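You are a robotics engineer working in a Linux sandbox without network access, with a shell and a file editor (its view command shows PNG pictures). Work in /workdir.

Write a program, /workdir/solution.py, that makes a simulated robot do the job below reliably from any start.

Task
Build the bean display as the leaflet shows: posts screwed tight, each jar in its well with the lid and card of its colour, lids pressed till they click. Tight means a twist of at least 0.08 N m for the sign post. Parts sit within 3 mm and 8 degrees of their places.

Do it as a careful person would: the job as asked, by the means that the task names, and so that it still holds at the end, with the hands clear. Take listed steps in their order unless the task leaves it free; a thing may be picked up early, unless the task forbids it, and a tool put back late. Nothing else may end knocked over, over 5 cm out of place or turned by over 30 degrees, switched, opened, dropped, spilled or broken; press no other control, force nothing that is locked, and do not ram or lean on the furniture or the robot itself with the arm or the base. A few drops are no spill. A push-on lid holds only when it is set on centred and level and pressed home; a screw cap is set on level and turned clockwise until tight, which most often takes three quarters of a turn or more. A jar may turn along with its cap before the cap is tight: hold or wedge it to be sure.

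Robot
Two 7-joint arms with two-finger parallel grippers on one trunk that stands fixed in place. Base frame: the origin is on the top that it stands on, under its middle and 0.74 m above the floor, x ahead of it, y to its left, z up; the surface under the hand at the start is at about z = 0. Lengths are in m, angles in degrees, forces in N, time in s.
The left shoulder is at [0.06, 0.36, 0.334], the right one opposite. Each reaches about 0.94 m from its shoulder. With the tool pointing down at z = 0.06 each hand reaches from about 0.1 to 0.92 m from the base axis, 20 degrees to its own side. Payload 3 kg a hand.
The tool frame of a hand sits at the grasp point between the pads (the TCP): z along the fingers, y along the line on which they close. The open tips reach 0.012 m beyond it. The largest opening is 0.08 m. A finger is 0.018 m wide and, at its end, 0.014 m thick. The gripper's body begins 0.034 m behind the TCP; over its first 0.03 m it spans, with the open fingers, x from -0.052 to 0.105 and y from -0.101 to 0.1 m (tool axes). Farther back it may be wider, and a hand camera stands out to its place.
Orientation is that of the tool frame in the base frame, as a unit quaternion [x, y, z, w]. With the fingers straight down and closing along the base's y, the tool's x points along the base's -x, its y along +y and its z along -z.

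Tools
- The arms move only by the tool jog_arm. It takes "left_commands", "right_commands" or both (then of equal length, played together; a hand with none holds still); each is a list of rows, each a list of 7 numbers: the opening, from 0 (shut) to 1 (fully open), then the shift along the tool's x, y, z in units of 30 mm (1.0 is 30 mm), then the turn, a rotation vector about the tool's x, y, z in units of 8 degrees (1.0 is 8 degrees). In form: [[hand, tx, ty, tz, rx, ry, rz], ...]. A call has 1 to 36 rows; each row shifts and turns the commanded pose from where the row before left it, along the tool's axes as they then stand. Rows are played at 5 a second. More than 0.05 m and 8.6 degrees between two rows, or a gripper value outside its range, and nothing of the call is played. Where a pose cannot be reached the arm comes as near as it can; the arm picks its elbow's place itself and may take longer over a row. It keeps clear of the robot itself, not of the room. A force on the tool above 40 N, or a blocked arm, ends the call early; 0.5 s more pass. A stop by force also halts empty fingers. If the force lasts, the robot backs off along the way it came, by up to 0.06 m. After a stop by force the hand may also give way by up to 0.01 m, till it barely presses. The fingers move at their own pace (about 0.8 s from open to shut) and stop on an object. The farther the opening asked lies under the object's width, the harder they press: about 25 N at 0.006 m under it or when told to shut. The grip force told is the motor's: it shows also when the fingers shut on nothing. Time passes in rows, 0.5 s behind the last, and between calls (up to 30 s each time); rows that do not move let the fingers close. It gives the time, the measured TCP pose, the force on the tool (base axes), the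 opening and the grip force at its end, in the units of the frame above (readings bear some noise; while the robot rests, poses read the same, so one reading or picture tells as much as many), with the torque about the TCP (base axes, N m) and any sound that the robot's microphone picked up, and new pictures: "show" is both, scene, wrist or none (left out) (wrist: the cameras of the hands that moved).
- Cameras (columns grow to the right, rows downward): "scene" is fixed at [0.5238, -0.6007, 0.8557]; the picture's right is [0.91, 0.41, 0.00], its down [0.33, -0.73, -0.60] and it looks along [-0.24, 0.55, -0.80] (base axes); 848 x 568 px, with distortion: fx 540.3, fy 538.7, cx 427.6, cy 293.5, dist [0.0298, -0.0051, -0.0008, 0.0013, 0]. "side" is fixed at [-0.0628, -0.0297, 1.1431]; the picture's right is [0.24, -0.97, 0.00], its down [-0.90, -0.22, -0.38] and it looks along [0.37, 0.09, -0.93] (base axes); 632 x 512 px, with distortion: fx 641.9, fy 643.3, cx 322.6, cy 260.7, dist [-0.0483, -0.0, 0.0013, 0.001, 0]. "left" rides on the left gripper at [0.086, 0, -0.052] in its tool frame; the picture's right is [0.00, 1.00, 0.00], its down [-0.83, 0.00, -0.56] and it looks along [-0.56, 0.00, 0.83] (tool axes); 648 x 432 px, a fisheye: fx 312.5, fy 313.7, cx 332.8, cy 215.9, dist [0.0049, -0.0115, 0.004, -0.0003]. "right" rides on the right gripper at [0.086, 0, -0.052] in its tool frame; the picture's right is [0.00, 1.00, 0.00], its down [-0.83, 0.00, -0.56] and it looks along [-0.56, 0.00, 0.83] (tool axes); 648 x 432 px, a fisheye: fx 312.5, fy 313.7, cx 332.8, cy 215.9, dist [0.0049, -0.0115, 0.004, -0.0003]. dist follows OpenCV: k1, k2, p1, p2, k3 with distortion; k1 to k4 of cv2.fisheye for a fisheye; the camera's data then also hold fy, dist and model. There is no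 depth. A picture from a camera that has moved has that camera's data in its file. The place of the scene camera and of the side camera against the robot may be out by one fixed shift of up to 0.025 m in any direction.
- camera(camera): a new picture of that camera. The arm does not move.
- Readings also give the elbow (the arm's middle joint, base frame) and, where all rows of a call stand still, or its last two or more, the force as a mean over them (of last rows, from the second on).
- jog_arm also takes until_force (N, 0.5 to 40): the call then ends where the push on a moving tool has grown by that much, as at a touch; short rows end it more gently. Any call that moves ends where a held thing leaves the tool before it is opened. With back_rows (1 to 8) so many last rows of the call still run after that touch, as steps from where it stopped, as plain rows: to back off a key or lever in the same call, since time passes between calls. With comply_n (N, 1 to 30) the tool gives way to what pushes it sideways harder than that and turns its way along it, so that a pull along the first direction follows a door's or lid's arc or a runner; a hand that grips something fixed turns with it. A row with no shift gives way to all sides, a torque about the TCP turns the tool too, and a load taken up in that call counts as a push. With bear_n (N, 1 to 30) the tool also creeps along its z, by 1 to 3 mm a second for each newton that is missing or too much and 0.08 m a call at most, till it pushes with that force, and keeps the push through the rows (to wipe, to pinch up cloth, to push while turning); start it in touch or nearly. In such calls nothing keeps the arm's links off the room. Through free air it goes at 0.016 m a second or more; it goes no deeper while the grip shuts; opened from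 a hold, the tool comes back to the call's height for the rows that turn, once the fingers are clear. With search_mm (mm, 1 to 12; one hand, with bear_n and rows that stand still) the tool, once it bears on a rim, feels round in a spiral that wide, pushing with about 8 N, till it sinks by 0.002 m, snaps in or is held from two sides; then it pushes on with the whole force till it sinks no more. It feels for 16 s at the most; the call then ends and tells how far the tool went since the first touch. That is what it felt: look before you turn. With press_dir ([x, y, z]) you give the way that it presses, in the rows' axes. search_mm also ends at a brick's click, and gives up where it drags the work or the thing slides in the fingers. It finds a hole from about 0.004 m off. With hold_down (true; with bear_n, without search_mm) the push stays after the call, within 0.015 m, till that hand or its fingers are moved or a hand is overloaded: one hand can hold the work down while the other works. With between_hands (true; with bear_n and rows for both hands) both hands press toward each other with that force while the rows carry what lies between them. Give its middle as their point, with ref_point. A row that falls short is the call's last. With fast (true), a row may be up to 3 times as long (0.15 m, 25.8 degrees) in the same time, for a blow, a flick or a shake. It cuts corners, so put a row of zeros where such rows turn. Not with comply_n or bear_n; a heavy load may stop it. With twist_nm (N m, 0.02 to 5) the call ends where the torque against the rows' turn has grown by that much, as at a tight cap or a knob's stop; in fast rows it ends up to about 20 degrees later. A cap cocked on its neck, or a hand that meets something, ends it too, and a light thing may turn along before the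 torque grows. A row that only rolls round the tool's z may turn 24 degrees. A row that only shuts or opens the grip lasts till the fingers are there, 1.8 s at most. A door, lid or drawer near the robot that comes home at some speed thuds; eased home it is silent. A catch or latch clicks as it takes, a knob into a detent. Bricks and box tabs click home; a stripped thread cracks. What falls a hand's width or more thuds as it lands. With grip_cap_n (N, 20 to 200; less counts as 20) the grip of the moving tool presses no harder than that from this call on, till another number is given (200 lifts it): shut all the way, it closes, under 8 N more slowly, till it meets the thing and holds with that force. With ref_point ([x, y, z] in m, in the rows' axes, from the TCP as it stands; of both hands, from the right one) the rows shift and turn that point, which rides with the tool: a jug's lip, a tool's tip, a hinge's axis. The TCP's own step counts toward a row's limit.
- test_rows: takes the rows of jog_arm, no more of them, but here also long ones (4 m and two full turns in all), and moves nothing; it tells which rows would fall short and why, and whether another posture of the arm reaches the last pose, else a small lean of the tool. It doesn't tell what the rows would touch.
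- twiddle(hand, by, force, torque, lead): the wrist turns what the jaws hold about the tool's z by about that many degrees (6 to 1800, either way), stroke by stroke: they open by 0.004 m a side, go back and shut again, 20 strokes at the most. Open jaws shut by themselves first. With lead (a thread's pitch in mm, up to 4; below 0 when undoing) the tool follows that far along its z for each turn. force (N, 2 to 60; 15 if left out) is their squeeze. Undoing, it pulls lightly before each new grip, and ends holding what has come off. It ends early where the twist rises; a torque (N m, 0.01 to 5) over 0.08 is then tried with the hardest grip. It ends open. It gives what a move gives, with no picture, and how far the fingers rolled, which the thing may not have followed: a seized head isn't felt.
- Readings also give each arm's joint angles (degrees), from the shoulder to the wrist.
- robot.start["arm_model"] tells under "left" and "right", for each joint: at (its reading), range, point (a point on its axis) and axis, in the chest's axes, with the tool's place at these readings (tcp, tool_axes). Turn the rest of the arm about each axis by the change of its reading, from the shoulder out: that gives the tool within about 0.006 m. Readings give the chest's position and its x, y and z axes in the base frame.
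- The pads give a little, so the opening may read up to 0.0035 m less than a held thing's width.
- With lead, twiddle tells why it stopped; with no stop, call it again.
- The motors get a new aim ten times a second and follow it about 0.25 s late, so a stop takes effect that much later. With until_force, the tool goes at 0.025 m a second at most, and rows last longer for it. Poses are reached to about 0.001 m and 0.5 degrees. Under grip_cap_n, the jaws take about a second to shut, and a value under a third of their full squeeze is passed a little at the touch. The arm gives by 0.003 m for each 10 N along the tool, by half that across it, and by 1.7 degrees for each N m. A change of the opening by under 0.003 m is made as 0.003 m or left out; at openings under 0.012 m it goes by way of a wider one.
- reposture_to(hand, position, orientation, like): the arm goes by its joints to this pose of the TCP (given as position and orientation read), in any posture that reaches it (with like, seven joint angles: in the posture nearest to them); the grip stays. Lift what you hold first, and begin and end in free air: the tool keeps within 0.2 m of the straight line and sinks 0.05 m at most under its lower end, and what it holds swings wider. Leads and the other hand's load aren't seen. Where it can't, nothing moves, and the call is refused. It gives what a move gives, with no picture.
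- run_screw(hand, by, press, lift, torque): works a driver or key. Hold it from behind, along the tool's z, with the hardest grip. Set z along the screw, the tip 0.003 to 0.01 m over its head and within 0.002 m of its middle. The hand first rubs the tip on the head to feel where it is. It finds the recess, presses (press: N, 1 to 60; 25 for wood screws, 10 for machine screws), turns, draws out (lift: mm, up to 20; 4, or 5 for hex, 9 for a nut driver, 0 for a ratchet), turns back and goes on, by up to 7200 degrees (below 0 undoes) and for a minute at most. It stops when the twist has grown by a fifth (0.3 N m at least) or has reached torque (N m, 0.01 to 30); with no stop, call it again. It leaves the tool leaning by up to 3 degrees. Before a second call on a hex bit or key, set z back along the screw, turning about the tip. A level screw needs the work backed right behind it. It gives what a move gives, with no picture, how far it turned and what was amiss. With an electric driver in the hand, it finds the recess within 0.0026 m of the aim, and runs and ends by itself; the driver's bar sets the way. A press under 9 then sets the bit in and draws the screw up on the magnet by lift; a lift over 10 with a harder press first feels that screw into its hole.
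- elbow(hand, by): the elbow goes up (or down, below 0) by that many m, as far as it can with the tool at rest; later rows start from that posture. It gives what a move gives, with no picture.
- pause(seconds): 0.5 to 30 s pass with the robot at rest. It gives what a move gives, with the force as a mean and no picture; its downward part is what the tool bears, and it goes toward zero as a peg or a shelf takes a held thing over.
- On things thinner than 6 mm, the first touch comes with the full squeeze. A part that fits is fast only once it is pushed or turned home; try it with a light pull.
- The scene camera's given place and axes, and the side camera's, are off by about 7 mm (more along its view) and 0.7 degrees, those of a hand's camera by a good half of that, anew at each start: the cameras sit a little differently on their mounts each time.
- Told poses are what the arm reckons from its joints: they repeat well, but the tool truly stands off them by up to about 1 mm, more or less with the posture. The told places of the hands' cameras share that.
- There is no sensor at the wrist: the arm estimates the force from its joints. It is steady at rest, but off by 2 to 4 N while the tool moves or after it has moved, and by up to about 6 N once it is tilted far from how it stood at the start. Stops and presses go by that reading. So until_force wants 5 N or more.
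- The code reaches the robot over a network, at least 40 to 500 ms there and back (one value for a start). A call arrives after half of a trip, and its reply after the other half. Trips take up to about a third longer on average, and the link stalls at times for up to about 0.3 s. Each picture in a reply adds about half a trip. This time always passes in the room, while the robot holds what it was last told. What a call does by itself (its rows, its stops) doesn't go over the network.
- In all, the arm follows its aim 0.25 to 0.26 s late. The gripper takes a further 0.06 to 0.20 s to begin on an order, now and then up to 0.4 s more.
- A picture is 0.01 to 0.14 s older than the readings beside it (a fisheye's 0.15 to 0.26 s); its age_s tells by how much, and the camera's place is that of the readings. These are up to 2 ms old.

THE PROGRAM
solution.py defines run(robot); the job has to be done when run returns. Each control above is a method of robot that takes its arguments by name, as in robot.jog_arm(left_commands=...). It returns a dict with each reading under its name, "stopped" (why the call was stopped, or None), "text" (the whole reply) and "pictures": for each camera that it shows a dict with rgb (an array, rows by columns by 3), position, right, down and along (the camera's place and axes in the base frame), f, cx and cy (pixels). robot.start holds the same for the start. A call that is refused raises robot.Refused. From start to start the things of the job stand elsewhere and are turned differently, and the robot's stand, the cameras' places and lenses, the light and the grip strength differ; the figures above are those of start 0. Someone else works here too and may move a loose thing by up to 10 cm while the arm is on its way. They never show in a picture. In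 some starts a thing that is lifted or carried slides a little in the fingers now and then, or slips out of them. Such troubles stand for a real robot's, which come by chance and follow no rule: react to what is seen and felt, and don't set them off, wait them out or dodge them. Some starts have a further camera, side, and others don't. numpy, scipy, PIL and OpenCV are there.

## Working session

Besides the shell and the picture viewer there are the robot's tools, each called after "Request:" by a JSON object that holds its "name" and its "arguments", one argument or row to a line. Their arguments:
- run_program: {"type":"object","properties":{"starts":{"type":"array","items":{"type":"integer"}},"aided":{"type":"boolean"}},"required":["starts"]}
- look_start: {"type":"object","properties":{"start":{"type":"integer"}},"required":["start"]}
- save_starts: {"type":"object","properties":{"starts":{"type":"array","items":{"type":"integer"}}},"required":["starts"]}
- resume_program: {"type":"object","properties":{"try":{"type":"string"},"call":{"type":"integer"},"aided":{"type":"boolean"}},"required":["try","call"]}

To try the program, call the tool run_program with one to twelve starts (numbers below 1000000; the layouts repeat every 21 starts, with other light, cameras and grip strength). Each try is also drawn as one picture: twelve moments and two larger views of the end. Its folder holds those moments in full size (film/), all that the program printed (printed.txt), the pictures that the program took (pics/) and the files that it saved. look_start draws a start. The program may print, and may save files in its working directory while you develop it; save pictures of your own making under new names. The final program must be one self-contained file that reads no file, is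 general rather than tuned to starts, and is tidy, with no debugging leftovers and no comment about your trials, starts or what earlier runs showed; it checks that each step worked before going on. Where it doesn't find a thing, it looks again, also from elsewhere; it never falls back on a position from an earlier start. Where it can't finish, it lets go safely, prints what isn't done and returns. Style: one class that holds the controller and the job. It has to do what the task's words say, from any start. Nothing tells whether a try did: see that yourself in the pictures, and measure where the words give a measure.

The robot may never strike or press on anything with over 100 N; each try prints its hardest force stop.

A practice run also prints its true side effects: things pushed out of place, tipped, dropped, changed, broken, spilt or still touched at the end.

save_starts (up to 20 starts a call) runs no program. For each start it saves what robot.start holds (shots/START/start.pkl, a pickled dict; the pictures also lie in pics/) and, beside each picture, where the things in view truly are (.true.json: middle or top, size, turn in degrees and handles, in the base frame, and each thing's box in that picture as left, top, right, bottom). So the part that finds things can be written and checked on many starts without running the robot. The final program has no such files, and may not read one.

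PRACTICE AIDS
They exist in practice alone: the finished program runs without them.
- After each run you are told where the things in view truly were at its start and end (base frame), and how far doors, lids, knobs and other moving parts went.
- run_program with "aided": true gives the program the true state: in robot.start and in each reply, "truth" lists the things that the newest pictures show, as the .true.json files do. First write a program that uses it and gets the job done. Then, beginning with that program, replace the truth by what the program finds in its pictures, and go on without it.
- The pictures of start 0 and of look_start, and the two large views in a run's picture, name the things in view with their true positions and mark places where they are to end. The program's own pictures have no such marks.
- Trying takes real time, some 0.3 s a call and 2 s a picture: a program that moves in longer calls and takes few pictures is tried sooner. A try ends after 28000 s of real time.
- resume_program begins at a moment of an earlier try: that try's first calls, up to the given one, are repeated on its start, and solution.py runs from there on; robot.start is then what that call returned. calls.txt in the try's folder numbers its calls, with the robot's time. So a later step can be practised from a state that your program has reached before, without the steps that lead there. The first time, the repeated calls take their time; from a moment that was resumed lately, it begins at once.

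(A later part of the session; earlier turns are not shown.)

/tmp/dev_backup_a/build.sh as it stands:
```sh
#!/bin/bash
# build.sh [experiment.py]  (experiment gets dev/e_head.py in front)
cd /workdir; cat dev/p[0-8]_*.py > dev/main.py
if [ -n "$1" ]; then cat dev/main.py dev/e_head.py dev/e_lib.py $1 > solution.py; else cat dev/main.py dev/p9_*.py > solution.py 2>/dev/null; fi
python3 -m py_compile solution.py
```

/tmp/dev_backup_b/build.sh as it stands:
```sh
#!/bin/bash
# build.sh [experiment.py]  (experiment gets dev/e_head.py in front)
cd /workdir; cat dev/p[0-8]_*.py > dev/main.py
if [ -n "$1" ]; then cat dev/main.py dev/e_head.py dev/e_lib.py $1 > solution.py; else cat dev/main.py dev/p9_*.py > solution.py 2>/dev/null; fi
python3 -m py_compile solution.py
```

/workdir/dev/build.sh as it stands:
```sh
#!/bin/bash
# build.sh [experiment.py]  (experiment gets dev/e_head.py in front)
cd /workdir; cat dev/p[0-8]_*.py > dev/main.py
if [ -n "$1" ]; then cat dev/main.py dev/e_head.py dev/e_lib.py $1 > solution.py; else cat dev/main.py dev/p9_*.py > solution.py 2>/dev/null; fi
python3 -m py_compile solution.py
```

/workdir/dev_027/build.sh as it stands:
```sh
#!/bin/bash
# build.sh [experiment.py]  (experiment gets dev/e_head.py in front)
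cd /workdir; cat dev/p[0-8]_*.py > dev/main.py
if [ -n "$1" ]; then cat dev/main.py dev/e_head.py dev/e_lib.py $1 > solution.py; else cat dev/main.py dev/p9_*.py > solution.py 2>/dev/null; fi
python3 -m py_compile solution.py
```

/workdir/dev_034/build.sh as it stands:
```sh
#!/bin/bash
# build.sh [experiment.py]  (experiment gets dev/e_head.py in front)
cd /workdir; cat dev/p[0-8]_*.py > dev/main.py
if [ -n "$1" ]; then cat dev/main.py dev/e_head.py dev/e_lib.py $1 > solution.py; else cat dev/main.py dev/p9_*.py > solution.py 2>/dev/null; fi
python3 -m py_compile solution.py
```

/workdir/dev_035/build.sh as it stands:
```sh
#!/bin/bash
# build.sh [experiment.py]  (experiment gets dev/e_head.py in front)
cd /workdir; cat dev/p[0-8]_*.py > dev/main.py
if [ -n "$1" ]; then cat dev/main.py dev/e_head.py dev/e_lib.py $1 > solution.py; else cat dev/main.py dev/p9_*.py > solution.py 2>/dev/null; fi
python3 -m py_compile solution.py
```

```bash
cd /workdir && for s in 163 164 165; do echo "## $s"; grep "TEST DROP\|FOUND\|STEP FAILED\|NUDGE\|limit\|Error\|DONE\|TRAVEL FAILED" runs/072_start$s/log.txt | cut -c1-110; done
```

```text
## 163
   TEST DROP post rise [424.3  -3.1 218.5]
   FOUND [-1.1  0.6  0. ] lean 0.0 0.65
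   TEST DROP yellow jar rise [ 88.2  52.  112.1]
   FOUND [5.7 0.9 0. ] lean 0.0 0.99
   TEST DROP yellow lid hop [ 432.3 -371.9  163.7]
   TRAVEL FAILED right () [ 40. -18. -10. 167. -21.  59. -15.] from [ -1.   4.   1. 139.  -4.  67.  -6.] mate 
   FOUND [17.3 -1.4  7.7] lean 20.0 0.0
   TRAVEL FAILED right (True,) [ 60.  20.  49. 161. -70.  99.  37.] from [  0. -35.  -0.  95.   0.  85.  -0.] 
   TRAVEL FAILED right (True,) [ 78.  16.  49. 161. -55. 119.   0.] from [ -1. -35.   0.  95.   1.  85.  -0.] 
   TEST DROP finial rise [ 456.2 -106.6   84.9]
   FOUND [ -11.  -114.7   10. ] lean 90.0 0.14
-- ckpt end DONE
## 164
   TEST DROP post rise [414.9 263.3 218.9]
   FOUND [-0.1 -1.   0. ] lean 0.0 0.65
   TEST DROP yellow jar hop [275.9  41.4 334.7]
   TRAVEL FAILED right () [ 57. -13.  -8. 167. -19.  38. -24.] from [ 57.  -7.   3. 124.   4.  78.  14.] mate 
   FOUND [-2.1 -5.6 37.9] lean 68.0 0.0
   TEST DROP blue lid hop [ 170.7 -214.6  149.2]
   TRAVEL FAILED left () [ 61.   2.   5. 154.  14.   9. -23.] from [ 29.  29.  47. 124. -13.  31. -54.] mate [
   FOUND [-100.1   93.8    0. ] lean 0.0 0.01
   TEST DROP finial rise [273.  425.1  84.5]
   FOUND [ 1.4 -1.   0. ] lean 0.0 1.0
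   TRAVEL FAILED left (True,) [118.  39. -49. 111. -16. 114.  -2.] from [ 40. -20.  -0.  70.   0.  85.  -0.] m
-- ckpt end DONE
## 165
   TEST DROP post rise [277.  234.3 218.1]
   FOUND [-0.2 -0.6  0. ] lean 0.0 0.65
   TEST DROP yellow jar rise [242.4 320.3 113. ]
   FOUND [-63.   -6.6  25.4] lean 90.0 0.0
   FOUND [-0.8 23.8  0. ] lean 90.0 0.0
   FOUND [-0.2  9.8  0. ] lean 90.0 0.65
   TEST DROP yellow lid hop [ 372.3 -190.   144.1]
   TRAVEL FAILED left () [ 65.  19.   6. 129.  10.  19. -30.] from [  51.   30.    7.  104.   13.   51. -122.]
   FOUND [99.5 -9.4  0. ] lean 0.0 0.0
   TEST DROP finial rise [515.2 181.9  83.7]
   FOUND [-1.8  9.9  0. ] lean 0.0 0.0
-- ckpt end DONE
```

```bash
cd /workdir && dev/build.sh && awk 'length>120{print FILENAME":"FNR": "length}' solution.py; wc -l solution.py; python3 -m pyflakes solution.py 2>&1 | head; tail -4 solution.py; cp solution.py solution_073.py; mkdir -p dev_073; cp dev/p[1-9]_*.py dev_073/
```

```text
2373 solution.py
python3.13: No module named pyflakes


def run(robot):
    BeanDisplay(robot).build()
```

Request:
{"name": "run_program", "arguments": {
  "starts": [166,167,168,169,170,171,172,173,174,175]
}}

```text
start 166: the program ran to its end; ended at 1563 s after 607 calls; force stops 0; side effects: none; picture: runs/073_start166/film.png
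truly, at the start (base frame, m): house blend jar middle [0.455, 0.442, 0.031], turned -170.0 degrees; house blend card middle [0.323, -0.331, 0.028], turned -85.0 degrees; highland coffee jar middle [0.435, 0.076, 0.031], turned -96.0 degrees; highland coffee card middle [0.317, -0.252, 0.028], turned -85.0 degrees; filter coffee jar middle [0.282, 0.457, 0.031], turned 78.0 degrees; filter coffee card middle [0.379, -0.327, 0.028], turned -85.0 degrees; valley coffee jar middle [0.257, 0.329, 0.031], turned -68.0 degrees; valley coffee card middle [0.372, -0.247, 0.028], turned -85.0 degrees; brass finial middle [0.377, 0.384, 0.013], turned -11.0 degrees; brass finial middle [0.15, 0.215, 0.013], turned -34.0 degrees; header sign middle [0.351, 0.048, 0.023], turned -90.0 degrees; jar lid middle [0.113, -0.226, 0.008], turned 41.0 degrees; jar lid middle [0.427, -0.001, 0.008], turned 78.0 degrees; jar lid middle [0.465, -0.236, 0.008], turned -109.0 degrees; jar lid middle [0.474, -0.105, 0.008], turned -102.0 degrees; sign post middle [0.444, 0.356, 0.09], turned -87.0 degrees
truly, at the end (base frame, m): house blend jar middle [0.258, 0.158, 0.045], turned 127.0 degrees; house blend card middle [0.208, 0.156, 0.037], turned 89.0 degrees; highland coffee jar middle [0.259, 0.073, 0.045], turned -111.0 degrees; highland coffee card middle [0.207, 0.073, 0.037], turned -90.0 degrees; filter coffee jar middle [0.258, -0.013, 0.045], turned 48.0 degrees; filter coffee card middle [0.207, -0.012, 0.037], turned 90.0 degrees; valley coffee jar middle [0.257, -0.094, 0.045], turned -139.0 degrees; valley coffee card middle [0.207, -0.095, 0.037], turned 90.0 degrees; brass finial middle [0.298, -0.134, 0.181], turned -72.0 degrees; brass finial middle [0.299, 0.195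, 0.181], turned -49.0 degrees; header sign middle [0.299, 0.031, 0.146], turned -90.0 degrees; jar lid middle [0.258, 0.158, 0.074], turned -109.0 degrees; jar lid middle [0.259, 0.073, 0.074], turned 61.0 degrees; jar lid middle [0.258, -0.013, 0.074], turned -134.0 degrees; jar lid middle [0.257, -0.094, 0.074], turned 85.0 degrees; sign post middle [0.297, -0.135, 0.1], turned -146.0 degrees
1018 s: looking for the green lid
1554 s: the display is built

start 167: the program ran to its end; ended at 1495 s after 625 calls; force stops 0; side effects: none; picture: runs/073_start167/film.png
truly, at the start (base frame, m): house blend jar middle [0.113, 0.159, 0.031], turned 83.0 degrees; house blend card middle [0.25, -0.344, 0.028], turned -96.0 degrees; highland coffee jar middle [0.306, 0.513, 0.031], turned -30.0 degrees; highland coffee card middle [0.258, -0.265, 0.028], turned -96.0 degrees; filter coffee jar middle [0.183, 0.292, 0.031], turned -20.0 degrees; filter coffee card middle [0.306, -0.35, 0.028], turned -96.0 degrees; valley coffee jar middle [0.263, 0.42, 0.031], turned 37.0 degrees; valley coffee card middle [0.314, -0.271, 0.028], turned -96.0 degrees; brass finial middle [0.405, 0.183, 0.013], turned -33.0 degrees; brass finial middle [0.427, -0.077, 0.013], turned -3.0 degrees; header sign middle [0.358, 0.03, 0.023], turned -90.0 degrees; jar lid middle [0.035, -0.202, 0.008], turned 139.0 degrees; jar lid middle [0.433, 0.09, 0.008], turned -132.0 degrees; jar lid middle [0.564, -0.309, 0.008], turned 176.0 degrees; jar lid middle [0.397, -0.234, 0.008], turned 130.0 degrees; sign post middle [0.377, 0.335, 0.09], turned -111.0 degrees
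truly, at the end (base frame, m): house blend jar middle [0.259, 0.151, 0.045], turned 98.0 degrees; house blend card middle [0.208, 0.151, 0.037], turned 90.0 degrees; highland coffee jar middle [0.259, 0.068, 0.045], turned -120.0 degrees; highland coffee card middle [0.208, 0.067, 0.037], turned 90.0 degrees; filter coffee jar middle [0.259, -0.015, 0.045], turned 85.0 degrees; filter coffee card middle [0.208, -0.016, 0.037], turned 90.0 degrees; valley coffee jar middle [0.26, -0.101, 0.045], turned -156.0 degrees; valley coffee card middle [0.208, -0.099, 0.037], turned 90.0 degrees; brass finial middle [0.299, -0.14, 0.181], turned -78.0 degrees; brass finial middle [0.299, 0.19, 0.181], turned -63.0 degrees; header sign middle [0.298, 0.027, 0.146], turned -90.0 degrees; jar lid middle [0.259, 0.151, 0.074], turned 4.0 degrees; jar lid middle [0.259, 0.068, 0.074], turned -87.0 degrees; jar lid middle [0.259, -0.015, 0.074], turned -117.0 degrees; jar lid middle [0.26, -0.101, 0.074], turned -140.0 degrees; sign post middle [0.299, -0.139, 0.1], turned -129.0 degrees
803 s: the red lid has slid in the fingers
925 s: stopped in row 6 (right hand): the held thing left the tool, with the green lid
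925 s: looking for the green lid
1487 s: the display is built

start 168: the program ran to its end; ended at 1585 s after 676 calls; force stops 0; side effects: none; picture: runs/073_start168/film.png
truly, at the start (base frame, m): house blend jar middle [0.485, 0.402, 0.031], turned -29.0 degrees; house blend card middle [0.324, -0.301, 0.028], turned -81.0 degrees; highland coffee jar middle [0.268, 0.289, 0.031], turned -107.0 degrees; highland coffee card middle [0.312, -0.222, 0.028], turned -81.0 degrees; filter coffee jar middle [0.125, 0.231, 0.031], turned 135.0 degrees; filter coffee card middle [0.379, -0.293, 0.028], turned -81.0 degrees; valley coffee jar middle [0.26, 0.372, 0.031], turned 139.0 degrees; valley coffee card middle [0.367, -0.214, 0.028], turned -81.0 degrees; brass finial middle [0.446, -0.16, 0.013], turned 174.0 degrees; brass finial middle [0.038, 0.186, 0.013], turned 157.0 degrees; header sign middle [0.368, 0.029, 0.023], turned -93.0 degrees; jar lid middle [0.185, -0.341, 0.008], turned 98.0 degrees; jar lid middle [0.552, 0.317, 0.008], turned 25.0 degrees; jar lid middle [0.505, -0.338, 0.008], turned -21.0 degrees; jar lid middle [0.448, -0.092, 0.008], turned -93.0 degrees; sign post middle [0.381, 0.325, 0.09], turned -82.0 degrees
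truly, at the end (base frame, m): house blend jar middle [0.261, 0.156, 0.045], turned -35.0 degrees; house blend card middle [0.208, 0.158, 0.037], turned -90.0 degrees; highland coffee jar middle [0.258, 0.073, 0.045], turned -99.0 degrees; highland coffee card middle [0.208, 0.073, 0.037], turned -90.0 degrees; filter coffee jar middle [0.258, -0.01, 0.045], turned -132.0 degrees; filter coffee card middle [0.208, -0.011, 0.037], turned -90.0 degrees; valley coffee jar middle [0.257, -0.095, 0.045], turned 5.0 degrees; valley coffee card middle [0.206, -0.094, 0.037], turned -90.0 degrees; brass finial middle [0.3, 0.196, 0.181], turned -142.0 degrees; brass finial middle [0.298, -0.135, 0.181], turned 141.0 degrees; header sign middle [0.298, 0.032, 0.146], turned -90.0 degrees; jar lid middle [0.261, 0.156, 0.074], turned -53.0 degrees; jar lid middle [0.258, 0.073, 0.074], turned -13.0 degrees; jar lid middle [0.258, -0.01, 0.074], turned 40.0 degrees; jar lid middle [0.257, -0.095, 0.074], turned 102.0 degrees; sign post middle [0.3, 0.196, 0.1], turned -71.0 degrees
559 s: stopped in row 11 (left hand): the held thing left the tool, with the red jar
559 s: looking for the red jar
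708 s: the red jar has slid in the fingers
769 s: looking for the red jar
1579 s: the display is built

start 169: the program ran to its end; ended at 1696 s after 660 calls; force stops 0; side effects: none; picture: runs/073_start169/film.png
truly, at the start (base frame, m): house blend jar middle [0.422, -0.103, 0.031], turned -26.0 degrees; house blend card middle [0.327, -0.455, 0.028], turned -90.0 degrees; highland coffee jar middle [0.132, -0.091, 0.031], turned 37.0 degrees; highland coffee card middle [0.327, -0.375, 0.028], turned -90.0 degrees; filter coffee jar middle [0.09, 0.108, 0.031], turned 43.0 degrees; filter coffee card middle [0.383, -0.455, 0.028], turned -90.0 degrees; valley coffee jar middle [0.591, 0.149, 0.031], turned 179.0 degrees; valley coffee card middle [0.383, -0.375, 0.028], turned -90.0 degrees; brass finial middle [0.133, 0.207, 0.013], turned 75.0 degrees; brass finial middle [0.086, 0.021, 0.013], turned 157.0 degrees; header sign middle [0.355, -0.104, 0.023], turned -89.0 degrees; jar lid middle [0.246, -0.377, 0.008], turned -133.0 degrees; jar lid middle [0.446, -0.408, 0.008], turned 89.0 degrees; jar lid middle [0.462, -0.512, 0.008], turned 10.0 degrees; jar lid middle [0.42, -0.247, 0.008], turned 63.0 degrees; sign post middle [0.428, 0.061, 0.09], turned -102.0 degrees
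truly, at the end (base frame, m): house blend jar middle [0.26, 0.007, 0.045], turned -16.0 degrees; house blend card middle [0.208, 0.007, 0.037], turned -90.0 degrees; highland coffee jar middle [0.259, -0.078, 0.045], turned 82.0 degrees; highland coffee card middle [0.208, -0.078, 0.037], turned -90.0 degrees; filter coffee jar middle [0.259, -0.162, 0.045], turned 87.0 degrees; filter coffee card middle [0.209, -0.162, 0.037], turned 90.0 degrees; valley coffee jar middle [0.259, -0.245, 0.045], turned 33.0 degrees; valley coffee card middle [0.209, -0.245, 0.037], turned -90.0 degrees; brass finial middle [0.299, 0.045, 0.181], turned 30.0 degrees; brass finial middle [0.3, -0.284, 0.181], turned 143.0 degrees; header sign middle [0.299, -0.12, 0.146], turned -90.0 degrees; jar lid middle [0.26, 0.007, 0.074], turned -26.0 degrees; jar lid middle [0.259, -0.078, 0.074], turned 152.0 degrees; jar lid middle [0.259, -0.162, 0.074], turned 101.0 degrees; jar lid middle [0.259, -0.245, 0.074], turned 47.0 degrees; sign post middle [0.299, 0.046, 0.1], turned -115.0 degrees
678 s: stopped in row 11 (left hand): the held thing left the tool, with the red jar
678 s: looking for the red jar
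1687 s: the display is built

start 170: the program ran to its end; ended at 1400 s after 616 calls; force stops 0; side effects: none; picture: runs/073_start170/film.png
truly, at the start (base frame, m): house blend jar middle [0.51, 0.16, 0.031], turned 0.0 degrees; house blend card middle [0.298, -0.505, 0.028], turned -75.0 degrees; highland coffee jar middle [0.063, 0.108, 0.031], turned 153.0 degrees; highland coffee card middle [0.278, -0.428, 0.028], turned -75.0 degrees; filter coffee jar middle [0.413, 0.147, 0.031], turned -180.0 degrees; filter coffee card middle [0.352, -0.491, 0.028], turned -75.0 degrees; valley coffee jar middle [0.148, 0.074, 0.031], turned -145.0 degrees; valley coffee card middle [0.332, -0.413, 0.028], turned -75.0 degrees; brass finial middle [0.425, 0.046, 0.013], turned 9.0 degrees; brass finial middle [0.419, -0.267, 0.013], turned -172.0 degrees; header sign middle [0.368, -0.161, 0.023], turned -91.0 degrees; jar lid middle [0.14, -0.529, 0.008], turned -155.0 degrees; jar lid middle [0.44, -0.097, 0.008], turned -94.0 degrees; jar lid middle [0.458, -0.419, 0.008], turned 8.0 degrees; jar lid middle [0.463, -0.505, 0.008], turned -5.0 degrees; sign post middle [0.314, 0.158, 0.09], turned -89.0 degrees
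truly, at the end (base frame, m): house blend jar middle [0.264, -0.027, 0.045], turned -58.0 degrees; house blend card middle [0.214, -0.031, 0.037], turned -88.0 degrees; highland coffee jar middle [0.269, -0.112, 0.045], turned 141.0 degrees; highland coffee card middle [0.218, -0.115, 0.037], turned -88.0 degrees; filter coffee jar middle [0.272, -0.197, 0.045], turned 138.0 degrees; filter coffee card middle [0.221, -0.198, 0.037], turned 92.0 degrees; valley coffee jar middle [0.277, -0.279, 0.045], turned -22.0 degrees; valley coffee card middle [0.225, -0.282, 0.037], turned 92.0 degrees; brass finial middle [0.317, -0.317, 0.181], turned -18.0 degrees; brass finial middle [0.303, 0.013, 0.181], turned -49.0 degrees; header sign middle [0.31, -0.152, 0.146], turned -88.0 degrees; jar lid middle [0.264, -0.027, 0.074], turned 73.0 degrees; jar lid middle [0.269, -0.112, 0.074], turned -107.0 degrees; jar lid middle [0.272, -0.197, 0.074], turned 24.0 degrees; jar lid middle [0.277, -0.279, 0.074], turned 88.0 degrees; sign post middle [0.303, 0.013, 0.1], turned -95.0 degrees
146 s: looking for the base
1391 s: the display is built

start 171: the program ran to its end; ended at 1964 s after 865 calls; force stops 0; side effects: none; picture: runs/073_start171/film.png
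truly, at the start (base frame, m): house blend jar middle [0.389, 0.049, 0.031], turned -150.0 degrees; house blend card middle [0.289, -0.499, 0.028], turned -96.0 degrees; highland coffee jar middle [0.178, 0.257, 0.031], turned 179.0 degrees; highland coffee card middle [0.297, -0.42, 0.028], turned -96.0 degrees; filter coffee jar middle [0.032, 0.211, 0.031], turned 51.0 degrees; filter coffee card middle [0.344, -0.505, 0.028], turned -96.0 degrees; valley coffee jar middle [0.008, 0.099, 0.031], turned 118.0 degrees; valley coffee card middle [0.352, -0.425, 0.028], turned -96.0 degrees; brass finial middle [0.094, -0.082, 0.013], turned -1.0 degrees; brass finial middle [0.281, 0.349, 0.013], turned -133.0 degrees; header sign middle [0.314, -0.123, 0.023], turned -91.0 degrees; jar lid middle [0.199, -0.506, 0.008], turned -163.0 degrees; jar lid middle [0.379, -0.038, 0.008], turned -160.0 degrees; jar lid middle [0.195, -0.382, 0.008], turned -24.0 degrees; jar lid middle [0.376, -0.329, 0.008], turned 12.0 degrees; sign post middle [0.262, 0.187, 0.09], turned -84.0 degrees
truly, at the end (base frame, m): house blend jar middle [0.237, 0.006, 0.045], turned -108.0 degrees; house blend card middle [0.187, 0.008, 0.037], turned -95.0 degrees; highland coffee jar middle [0.23, -0.079, 0.045], turned -110.0 degrees; highland coffee card middle [0.18, -0.076, 0.037], turned 86.0 degrees; filter coffee jar middle [0.225, -0.163, 0.045], turned -133.0 degrees; filter coffee card middle [0.174, -0.159, 0.037], turned 85.0 degrees; valley coffee jar middle [0.217, -0.246, 0.045], turned -13.0 degrees; valley coffee card middle [0.167, -0.243, 0.037], turned -95.0 degrees; brass finial middle [0.254, -0.289, 0.181], turned 10.0 degrees; brass finial middle [0.281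, 0.04, 0.181], turned 120.0 degrees; header sign middle [0.267, -0.125, 0.146], turned -95.0 degrees; jar lid middle [0.237, 0.006, 0.074], turned 118.0 degrees; jar lid middle [0.23, -0.079, 0.074], turned 166.0 degrees; jar lid middle [0.225, -0.163, 0.074], turned 61.0 degrees; jar lid middle [0.217, -0.246, 0.074], turned 82.0 degrees; sign post middle [0.281, 0.04, 0.1], turned -86.0 degrees
160 s: looking for the base
185 s: looking for the base
382 s: stopped in row 11 (left hand): the held thing left the tool, with the post
382 s: looking for the post
419 s: the post has slid in the fingers
600 s: stopped in row 11 (right hand): the held thing left the tool, with the yellow jar
600 s: looking for the yellow jar
704 s: looking for the yellow jar
1931 s: the display is built

start 172: the program ran to its end; ended at 1613 s after 692 calls; force stops 0; side effects: none; picture: runs/073_start172/film.png
truly, at the start (base frame, m): house blend jar middle [0.388, 0.266, 0.031], turned -125.0 degrees; house blend card middle [0.279, -0.522, 0.028], turned -90.0 degrees; highland coffee jar middle [0.106, 0.063, 0.031], turned 131.0 degrees; highland coffee card middle [0.278, -0.442, 0.028], turned -90.0 degrees; filter coffee jar middle [0.071, 0.203, 0.031], turned 0.0 degrees; filter coffee card middle [0.335, -0.521, 0.028], turned -90.0 degrees; valley coffee jar middle [0.229, 0.081, 0.031], turned 61.0 degrees; valley coffee card middle [0.334, -0.441, 0.028], turned -90.0 degrees; brass finial middle [0.398, -0.398, 0.013], turned 176.0 degrees; brass finial middle [0.468, -0.003, 0.013], turned 31.0 degrees; header sign middle [0.358, -0.178, 0.023], turned -89.0 degrees; jar lid middle [0.127, -0.576, 0.008], turned -1.0 degrees; jar lid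 middle [0.458, -0.159, 0.008], turned -16.0 degrees; jar lid middle [0.462, -0.499, 0.008], turned 139.0 degrees; jar lid middle [0.438, -0.247, 0.008], turned -120.0 degrees; sign post middle [0.366, 0.115, 0.09], turned -74.0 degrees
truly, at the end (base frame, m): house blend jar middle [0.264, -0.026, 0.045], turned -153.0 degrees; house blend card middle [0.214, -0.029, 0.037], turned -87.0 degrees; highland coffee jar middle [0.269, -0.109, 0.045], turned 163.0 degrees; highland coffee card middle [0.219, -0.113, 0.037], turned -87.0 degrees; filter coffee jar middle [0.274, -0.193, 0.045], turned 92.0 degrees; filter coffee card middle [0.222, -0.197, 0.037], turned 93.0 degrees; valley coffee jar middle [0.278, -0.277, 0.045], turned 74.0 degrees; valley coffee card middle [0.227, -0.28, 0.037], turned 93.0 degrees; brass finial middle [0.303, 0.015, 0.181], turned 75.0 degrees; brass finial middle [0.32, -0.315, 0.181], turned -27.0 degrees; header sign middle [0.311, -0.149, 0.146], turned 93.0 degrees; jar lid middle [0.264, -0.026, 0.074], turned -17.0 degrees; jar lid middle [0.269, -0.109, 0.074], turned -29.0 degrees; jar lid middle [0.274, -0.193, 0.074], turned -158.0 degrees; jar lid middle [0.278, -0.277, 0.074], turned 46.0 degrees; sign post middle [0.32, -0.315, 0.1], turned -98.0 degrees
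150 s: looking for the base
1370 s: looking for the green card
1605 s: the display is built

start 173: the program ran to its end; ended at 1460 s after 594 calls; force stops 0; side effects: none; picture: runs/073_start173/film.png
truly, at the start (base frame, m): house blend jar middle [0.113, 0.106, 0.031], turned 15.0 degrees; house blend card middle [0.328, -0.49, 0.028], turned -91.0 degrees; highland coffee jar middle [0.238, 0.091, 0.031], turned 140.0 degrees; highland coffee card middle [0.329, -0.41, 0.028], turned -91.0 degrees; filter coffee jar middle [0.421, -0.105, 0.031], turned 0.0 degrees; filter coffee card middle [0.384, -0.492, 0.028], turned -91.0 degrees; valley coffee jar middle [0.267, 0.243, 0.031], turned 79.0 degrees; valley coffee card middle [0.385, -0.412, 0.028], turned -91.0 degrees; brass finial middle [0.461, 0.111, 0.013], turned 179.0 degrees; brass finial middle [0.093, -0.103, 0.013], turned -45.0 degrees; header sign middle [0.354, -0.162, 0.023], turned -91.0 degrees; jar lid middle [0.274, -0.603, 0.008], turned -99.0 degrees; jar lid middle [0.445, -0.004, 0.008], turned 51.0 degrees; jar lid middle [0.112, -0.225, 0.008], turned -66.0 degrees; jar lid middle [0.451, -0.282, 0.008], turned -21.0 degrees; sign post middle [0.398, 0.145, 0.09], turned -90.0 degrees
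truly, at the end (base frame, m): house blend jar middle [0.261, -0.021, 0.045], turned -74.0 degrees; house blend card middle [0.211, -0.021, 0.037], turned -89.0 degrees; highland coffee jar middle [0.263, -0.106, 0.045], turned 111.0 degrees; highland coffee card middle [0.212, -0.106, 0.037], turned -89.0 degrees; filter coffee jar middle [0.263, -0.188, 0.045], turned -14.0 degrees; filter coffee card middle [0.213, -0.19, 0.037], turned 90.0 degrees; valley coffee jar middle [0.265, -0.273, 0.045], turned -160.0 degrees; valley coffee card middle [0.214, -0.274, 0.037], turned -89.0 degrees; brass finial middle [0.301, 0.017, 0.181], turned 89.0 degrees; brass finial middle [0.305, -0.312, 0.181], turned 76.0 degrees; header sign middle [0.304, -0.148, 0.146], turned -89.0 degrees; jar lid middle [0.261, -0.021, 0.074], turned 7.0 degrees; jar lid middle [0.263, -0.106, 0.074], turned 97.0 degrees; jar lid middle [0.263, -0.188, 0.074], turned -53.0 degrees; jar lid middle [0.265, -0.273, 0.074], turned -65.0 degrees; sign post middle [0.306, -0.312, 0.1], turned -146.0 degrees
158 s: looking for the base
1449 s: the display is built

start 174: the program ran to its end; ended at 1555 s after 624 calls; force stops 1, the hardest at 40 N; side effects: none; picture: runs/073_start174/film.png
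truly, at the start (base frame, m): house blend jar middle [0.254, 0.079, 0.031], turned 146.0 degrees; house blend card middle [0.292, -0.501, 0.028], turned -95.0 degrees; highland coffee jar middle [0.126, -0.207, 0.031], turned 125.0 degrees; highland coffee card middle [0.298, -0.421, 0.028], turned -95.0 degrees; filter coffee jar middle [0.195, 0.198, 0.031], turned -64.0 degrees; filter coffee card middle [0.347, -0.505, 0.028], turned -95.0 degrees; valley coffee jar middle [0.343, 0.288, 0.031], turned 114.0 degrees; valley coffee card middle [0.354, -0.426, 0.028], turned -95.0 degrees; brass finial middle [0.147, 0.029, 0.013], turned 19.0 degrees; brass finial middle [0.505, 0.136, 0.013], turned 107.0 degrees; header sign middle [0.355, -0.147, 0.023], turned -90.0 degrees; jar lid middle [0.142, -0.461, 0.008], turned -2.0 degrees; jar lid middle [0.419, -0.103, 0.008], turned -177.0 degrees; jar lid middle [0.439, -0.349, 0.008], turned 164.0 degrees; jar lid middle [0.424, -0.528, 0.008], turned 18.0 degrees; sign post middle [0.375, 0.194, 0.09], turned -87.0 degrees
truly, at the end (base frame, m): house blend jar middle [0.263, -0.026, 0.045], turned 133.0 degrees; house blend card middle [0.213, -0.029, 0.037], turned -87.0 degrees; highland coffee jar middle [0.268, -0.109, 0.045], turned 145.0 degrees; highland coffee card middle [0.215, -0.112, 0.037], turned -88.0 degrees; filter coffee jar middle [0.271, -0.194, 0.045], turned -17.0 degrees; filter coffee card middle [0.22, -0.196, 0.037], turned 92.0 degrees; valley coffee jar middle [0.273, -0.277, 0.045], turned -124.0 degrees; valley coffee card middle [0.223, -0.28, 0.037], turned -88.0 degrees; brass finial middle [0.303, 0.014, 0.181], turned 96.0 degrees; brass finial middle [0.316, -0.315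, 0.181], turned 80.0 degrees; header sign middle [0.308, -0.151, 0.146], turned -88.0 degrees; jar lid middle [0.263, -0.026, 0.074], turned -150.0 degrees; jar lid middle [0.268, -0.109, 0.074], turned 156.0 degrees; jar lid middle [0.271, -0.194, 0.074], turned 153.0 degrees; jar lid middle [0.273, -0.277, 0.074], turned 79.0 degrees; sign post middle [0.316, -0.315, 0.1], turned -128.0 degrees
164 s: looking for the base
1136 s: stopped in row 16 (left hand): the force on the tool passed its limit at 40 N (the readings are from after the stop)
1544 s: the display is built

start 175: the program ran to its end; ended at 1472 s after 623 calls; force stops 0; side effects: none; picture: runs/073_start175/film.png
truly, at the start (base frame, m): house blend jar middle [0.074, -0.194, 0.031], turned -64.0 degrees; house blend card middle [0.382, -0.509, 0.028], turned -105.0 degrees; highland coffee jar middle [0.441, -0.029, 0.031], turned -132.0 degrees; highland coffee card middle [0.403, -0.432, 0.028], turned -105.0 degrees; filter coffee jar middle [0.532, 0.134, 0.031], turned 27.0 degrees; filter coffee card middle [0.436, -0.524, 0.028], turned -105.0 degrees; valley coffee jar middle [0.267, 0.105, 0.031], turned -41.0 degrees; valley coffee card middle [0.457, -0.447, 0.028], turned -105.0 degrees; brass finial middle [0.481, -0.163, 0.013], turned -165.0 degrees; brass finial middle [0.1, 0.234, 0.013], turned -75.0 degrees; header sign middle [0.357, -0.169, 0.023], turned -87.0 degrees; jar lid middle [0.169, -0.508, 0.008], turned 16.0 degrees; jar lid middle [0.418, -0.185, 0.008], turned -96.0 degrees; jar lid middle [0.265, -0.419, 0.008], turned -125.0 degrees; jar lid middle [0.464, -0.316, 0.008], turned 163.0 degrees; sign post middle [0.403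, 0.123, 0.09], turned -85.0 degrees
truly, at the end (base frame, m): house blend jar middle [0.261, -0.021, 0.045], turned -48.0 degrees; house blend card middle [0.209, -0.021, 0.037], turned -89.0 degrees; highland coffee jar middle [0.26, -0.104, 0.045], turned -125.0 degrees; highland coffee card middle [0.209, -0.105, 0.037], turned -90.0 degrees; filter coffee jar middle [0.262, -0.189, 0.045], turned 8.0 degrees; filter coffee card middle [0.21, -0.189, 0.037], turned 90.0 degrees; valley coffee jar middle [0.263, -0.273, 0.045], turned 108.0 degrees; valley coffee card middle [0.212, -0.274, 0.037], turned -89.0 degrees; brass finial middle [0.302, -0.312, 0.181], turned 121.0 degrees; brass finial middle [0.299, 0.018, 0.181], turned -90.0 degrees; header sign middle [0.302, -0.146, 0.146], turned 91.0 degrees; jar lid middle [0.261, -0.021, 0.074], turned -119.0 degrees; jar lid middle [0.26, -0.104, 0.074], turned -80.0 degrees; jar lid middle [0.262, -0.189, 0.074], turned -49.0 degrees; jar lid middle [0.263, -0.273, 0.074], turned -63.0 degrees; sign post middle [0.303, -0.312, 0.1], turned -132.0 degrees
148 s: looking for the base
1121 s: the blue card has slid in the fingers
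1298 s: the sign has slid in the fingers
1322 s: the sign has slid in the fingers
1462 s: the display is built
```

```bash
cd /workdir && ls | head -100 && ls runs | tail -14 && cmp solution.py solution_073.py && echo same && wc solution.py
```

```text
__pycache__
dev
dev_027
dev_032
dev_034
dev_035
dev_050
dev_052
dev_060
dev_061
dev_064
dev_073
dev_flatcard
pics
runs
shots
solution.py
solution_035.py
solution_050.py
solution_052.py
solution_060.py
solution_061.py
solution_073.py
start0
071_start159
072_start163
072_start164
072_start165
073_start166
073_start167
073_start168
073_start169
073_start170
073_start171
073_start172
073_start173
073_start174
073_start175
same
  2373  15956 129553 solution.py
```

View /workdir/runs/073_start174/film.png

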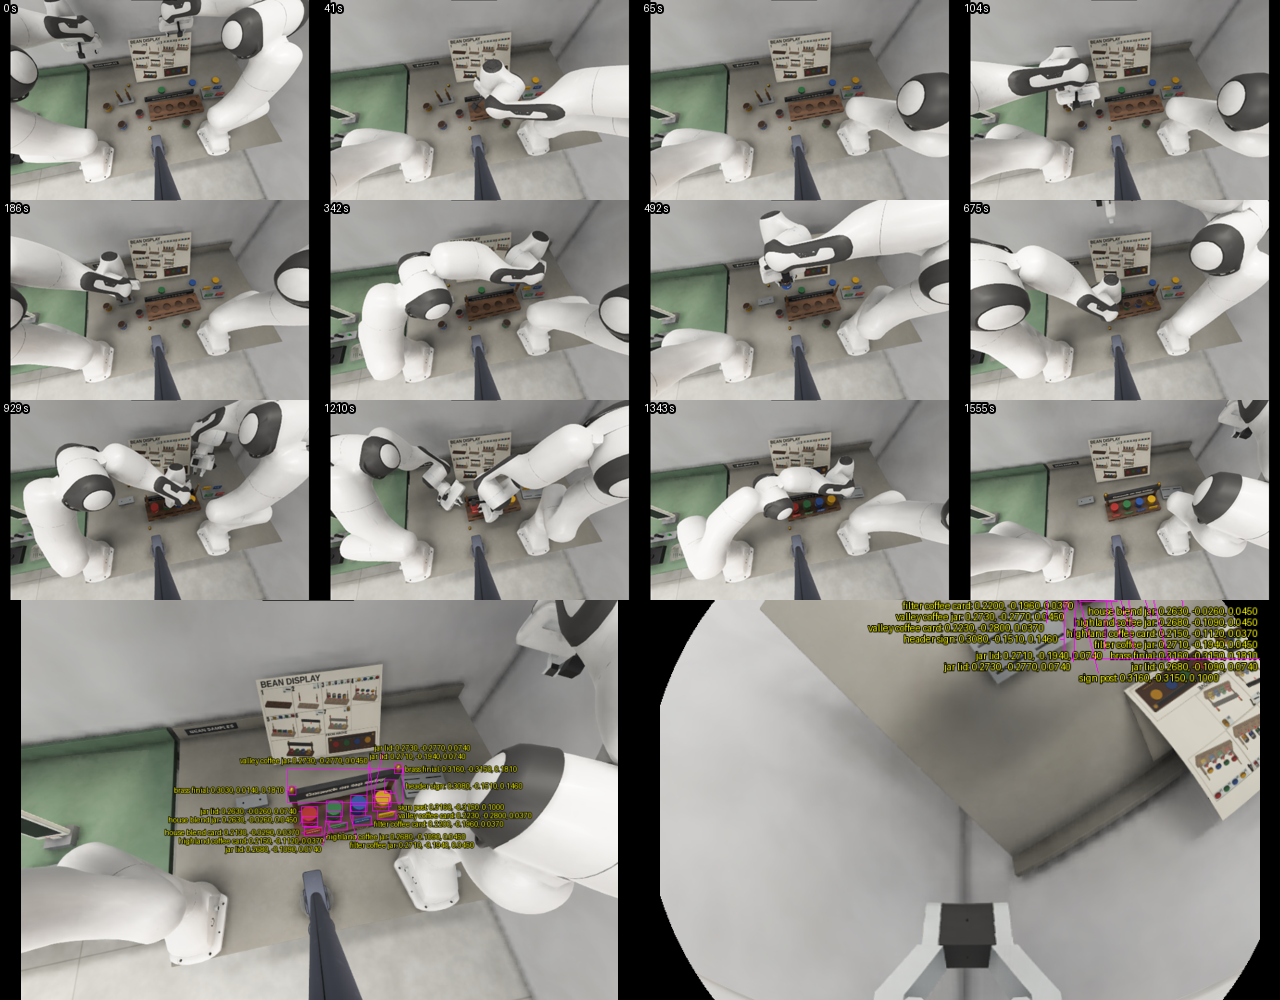

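View /workdir/runs/073_start171/film.png

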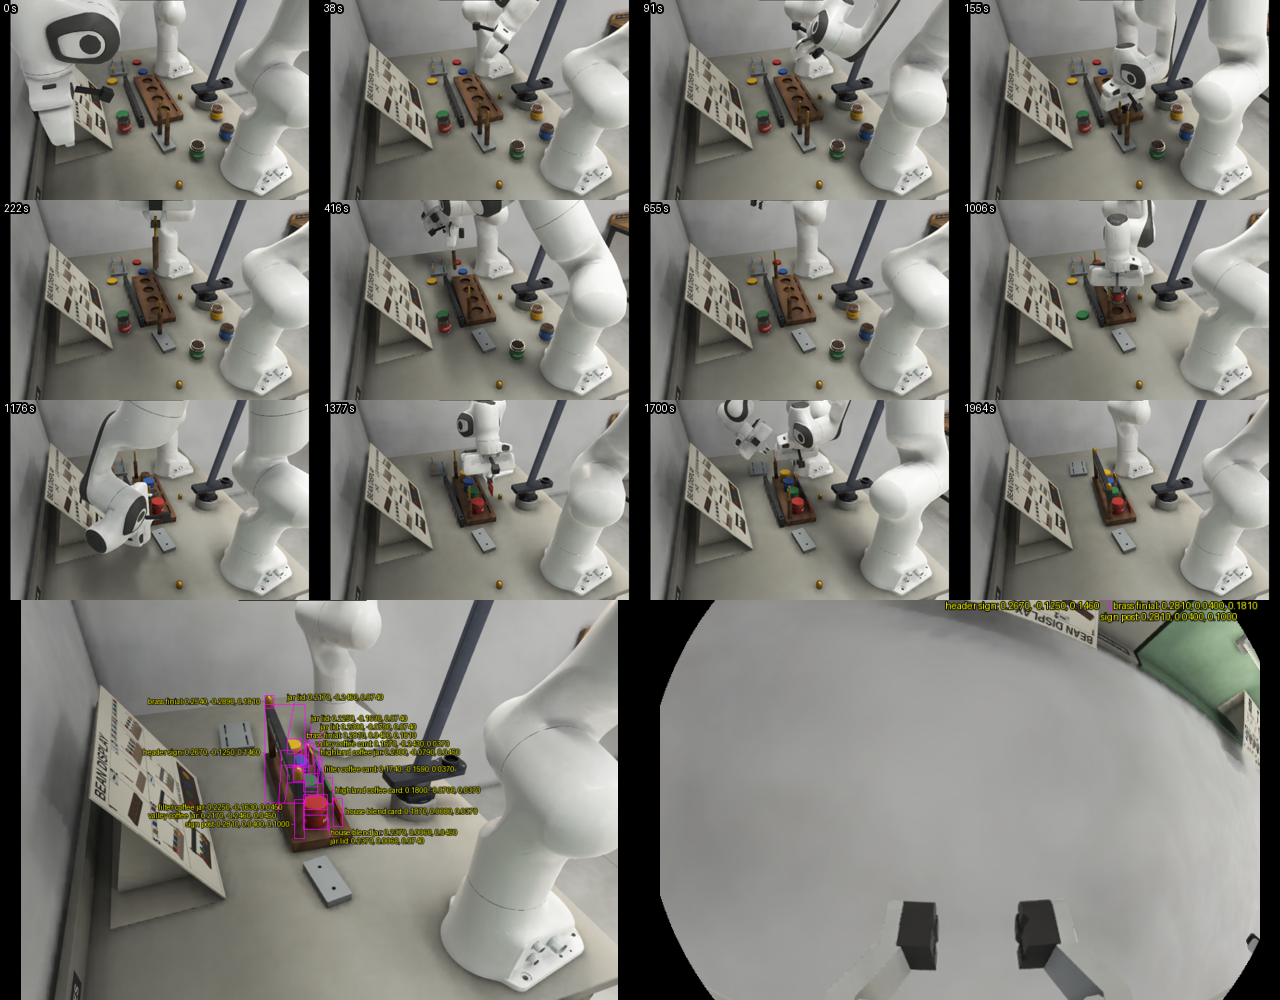

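```bash
cd /workdir && ls runs/073_start174 runs/073_start174/film && cat runs/073_start174/printed.txt | head -60 && grep -n -i -E "stop|force" runs/073_start174/calls.txt | head -20; awk '{print}' runs/073_start174/calls.txt | grep -n -E " 11[2-4][0-9]\.[0-9]" | cut -c1-260 | head -40
```

```text
runs/073_start174:
calls.txt
film
film.png
pics
printed.txt
solution.py

runs/073_start174/film:
00_0s.png
01_41s.png
02_65s.png
03_104s.png
04_186s.png
05_342s.png
06_492s.png
07_675s.png
08_929s.png
09_1210s.png
10_1343s.png
11_1555s.png
164 s: looking for the base
1136 s: stopped in row 16 (left hand): the force on the tool passed its limit at 40 N (the readings are from after the stop)
1544 s: the display is built
421:421 1122.4 s jog_arm
422:422 1123.6 s jog_arm
423:423 1125.1 s jog_arm
424:424 1126.7 s reposture_to
425:425 1127.9 s jog_arm
426:426 1129.7 s jog_arm
427:427 1132.3 s jog_arm
428:428 1136.3 s jog_arm
429:429 1139.4 s jog_arm
430:430 1143.2 s jog_arm
431:431 1146.4 s reposture_to
432:432 1149.4 s reposture_to
```

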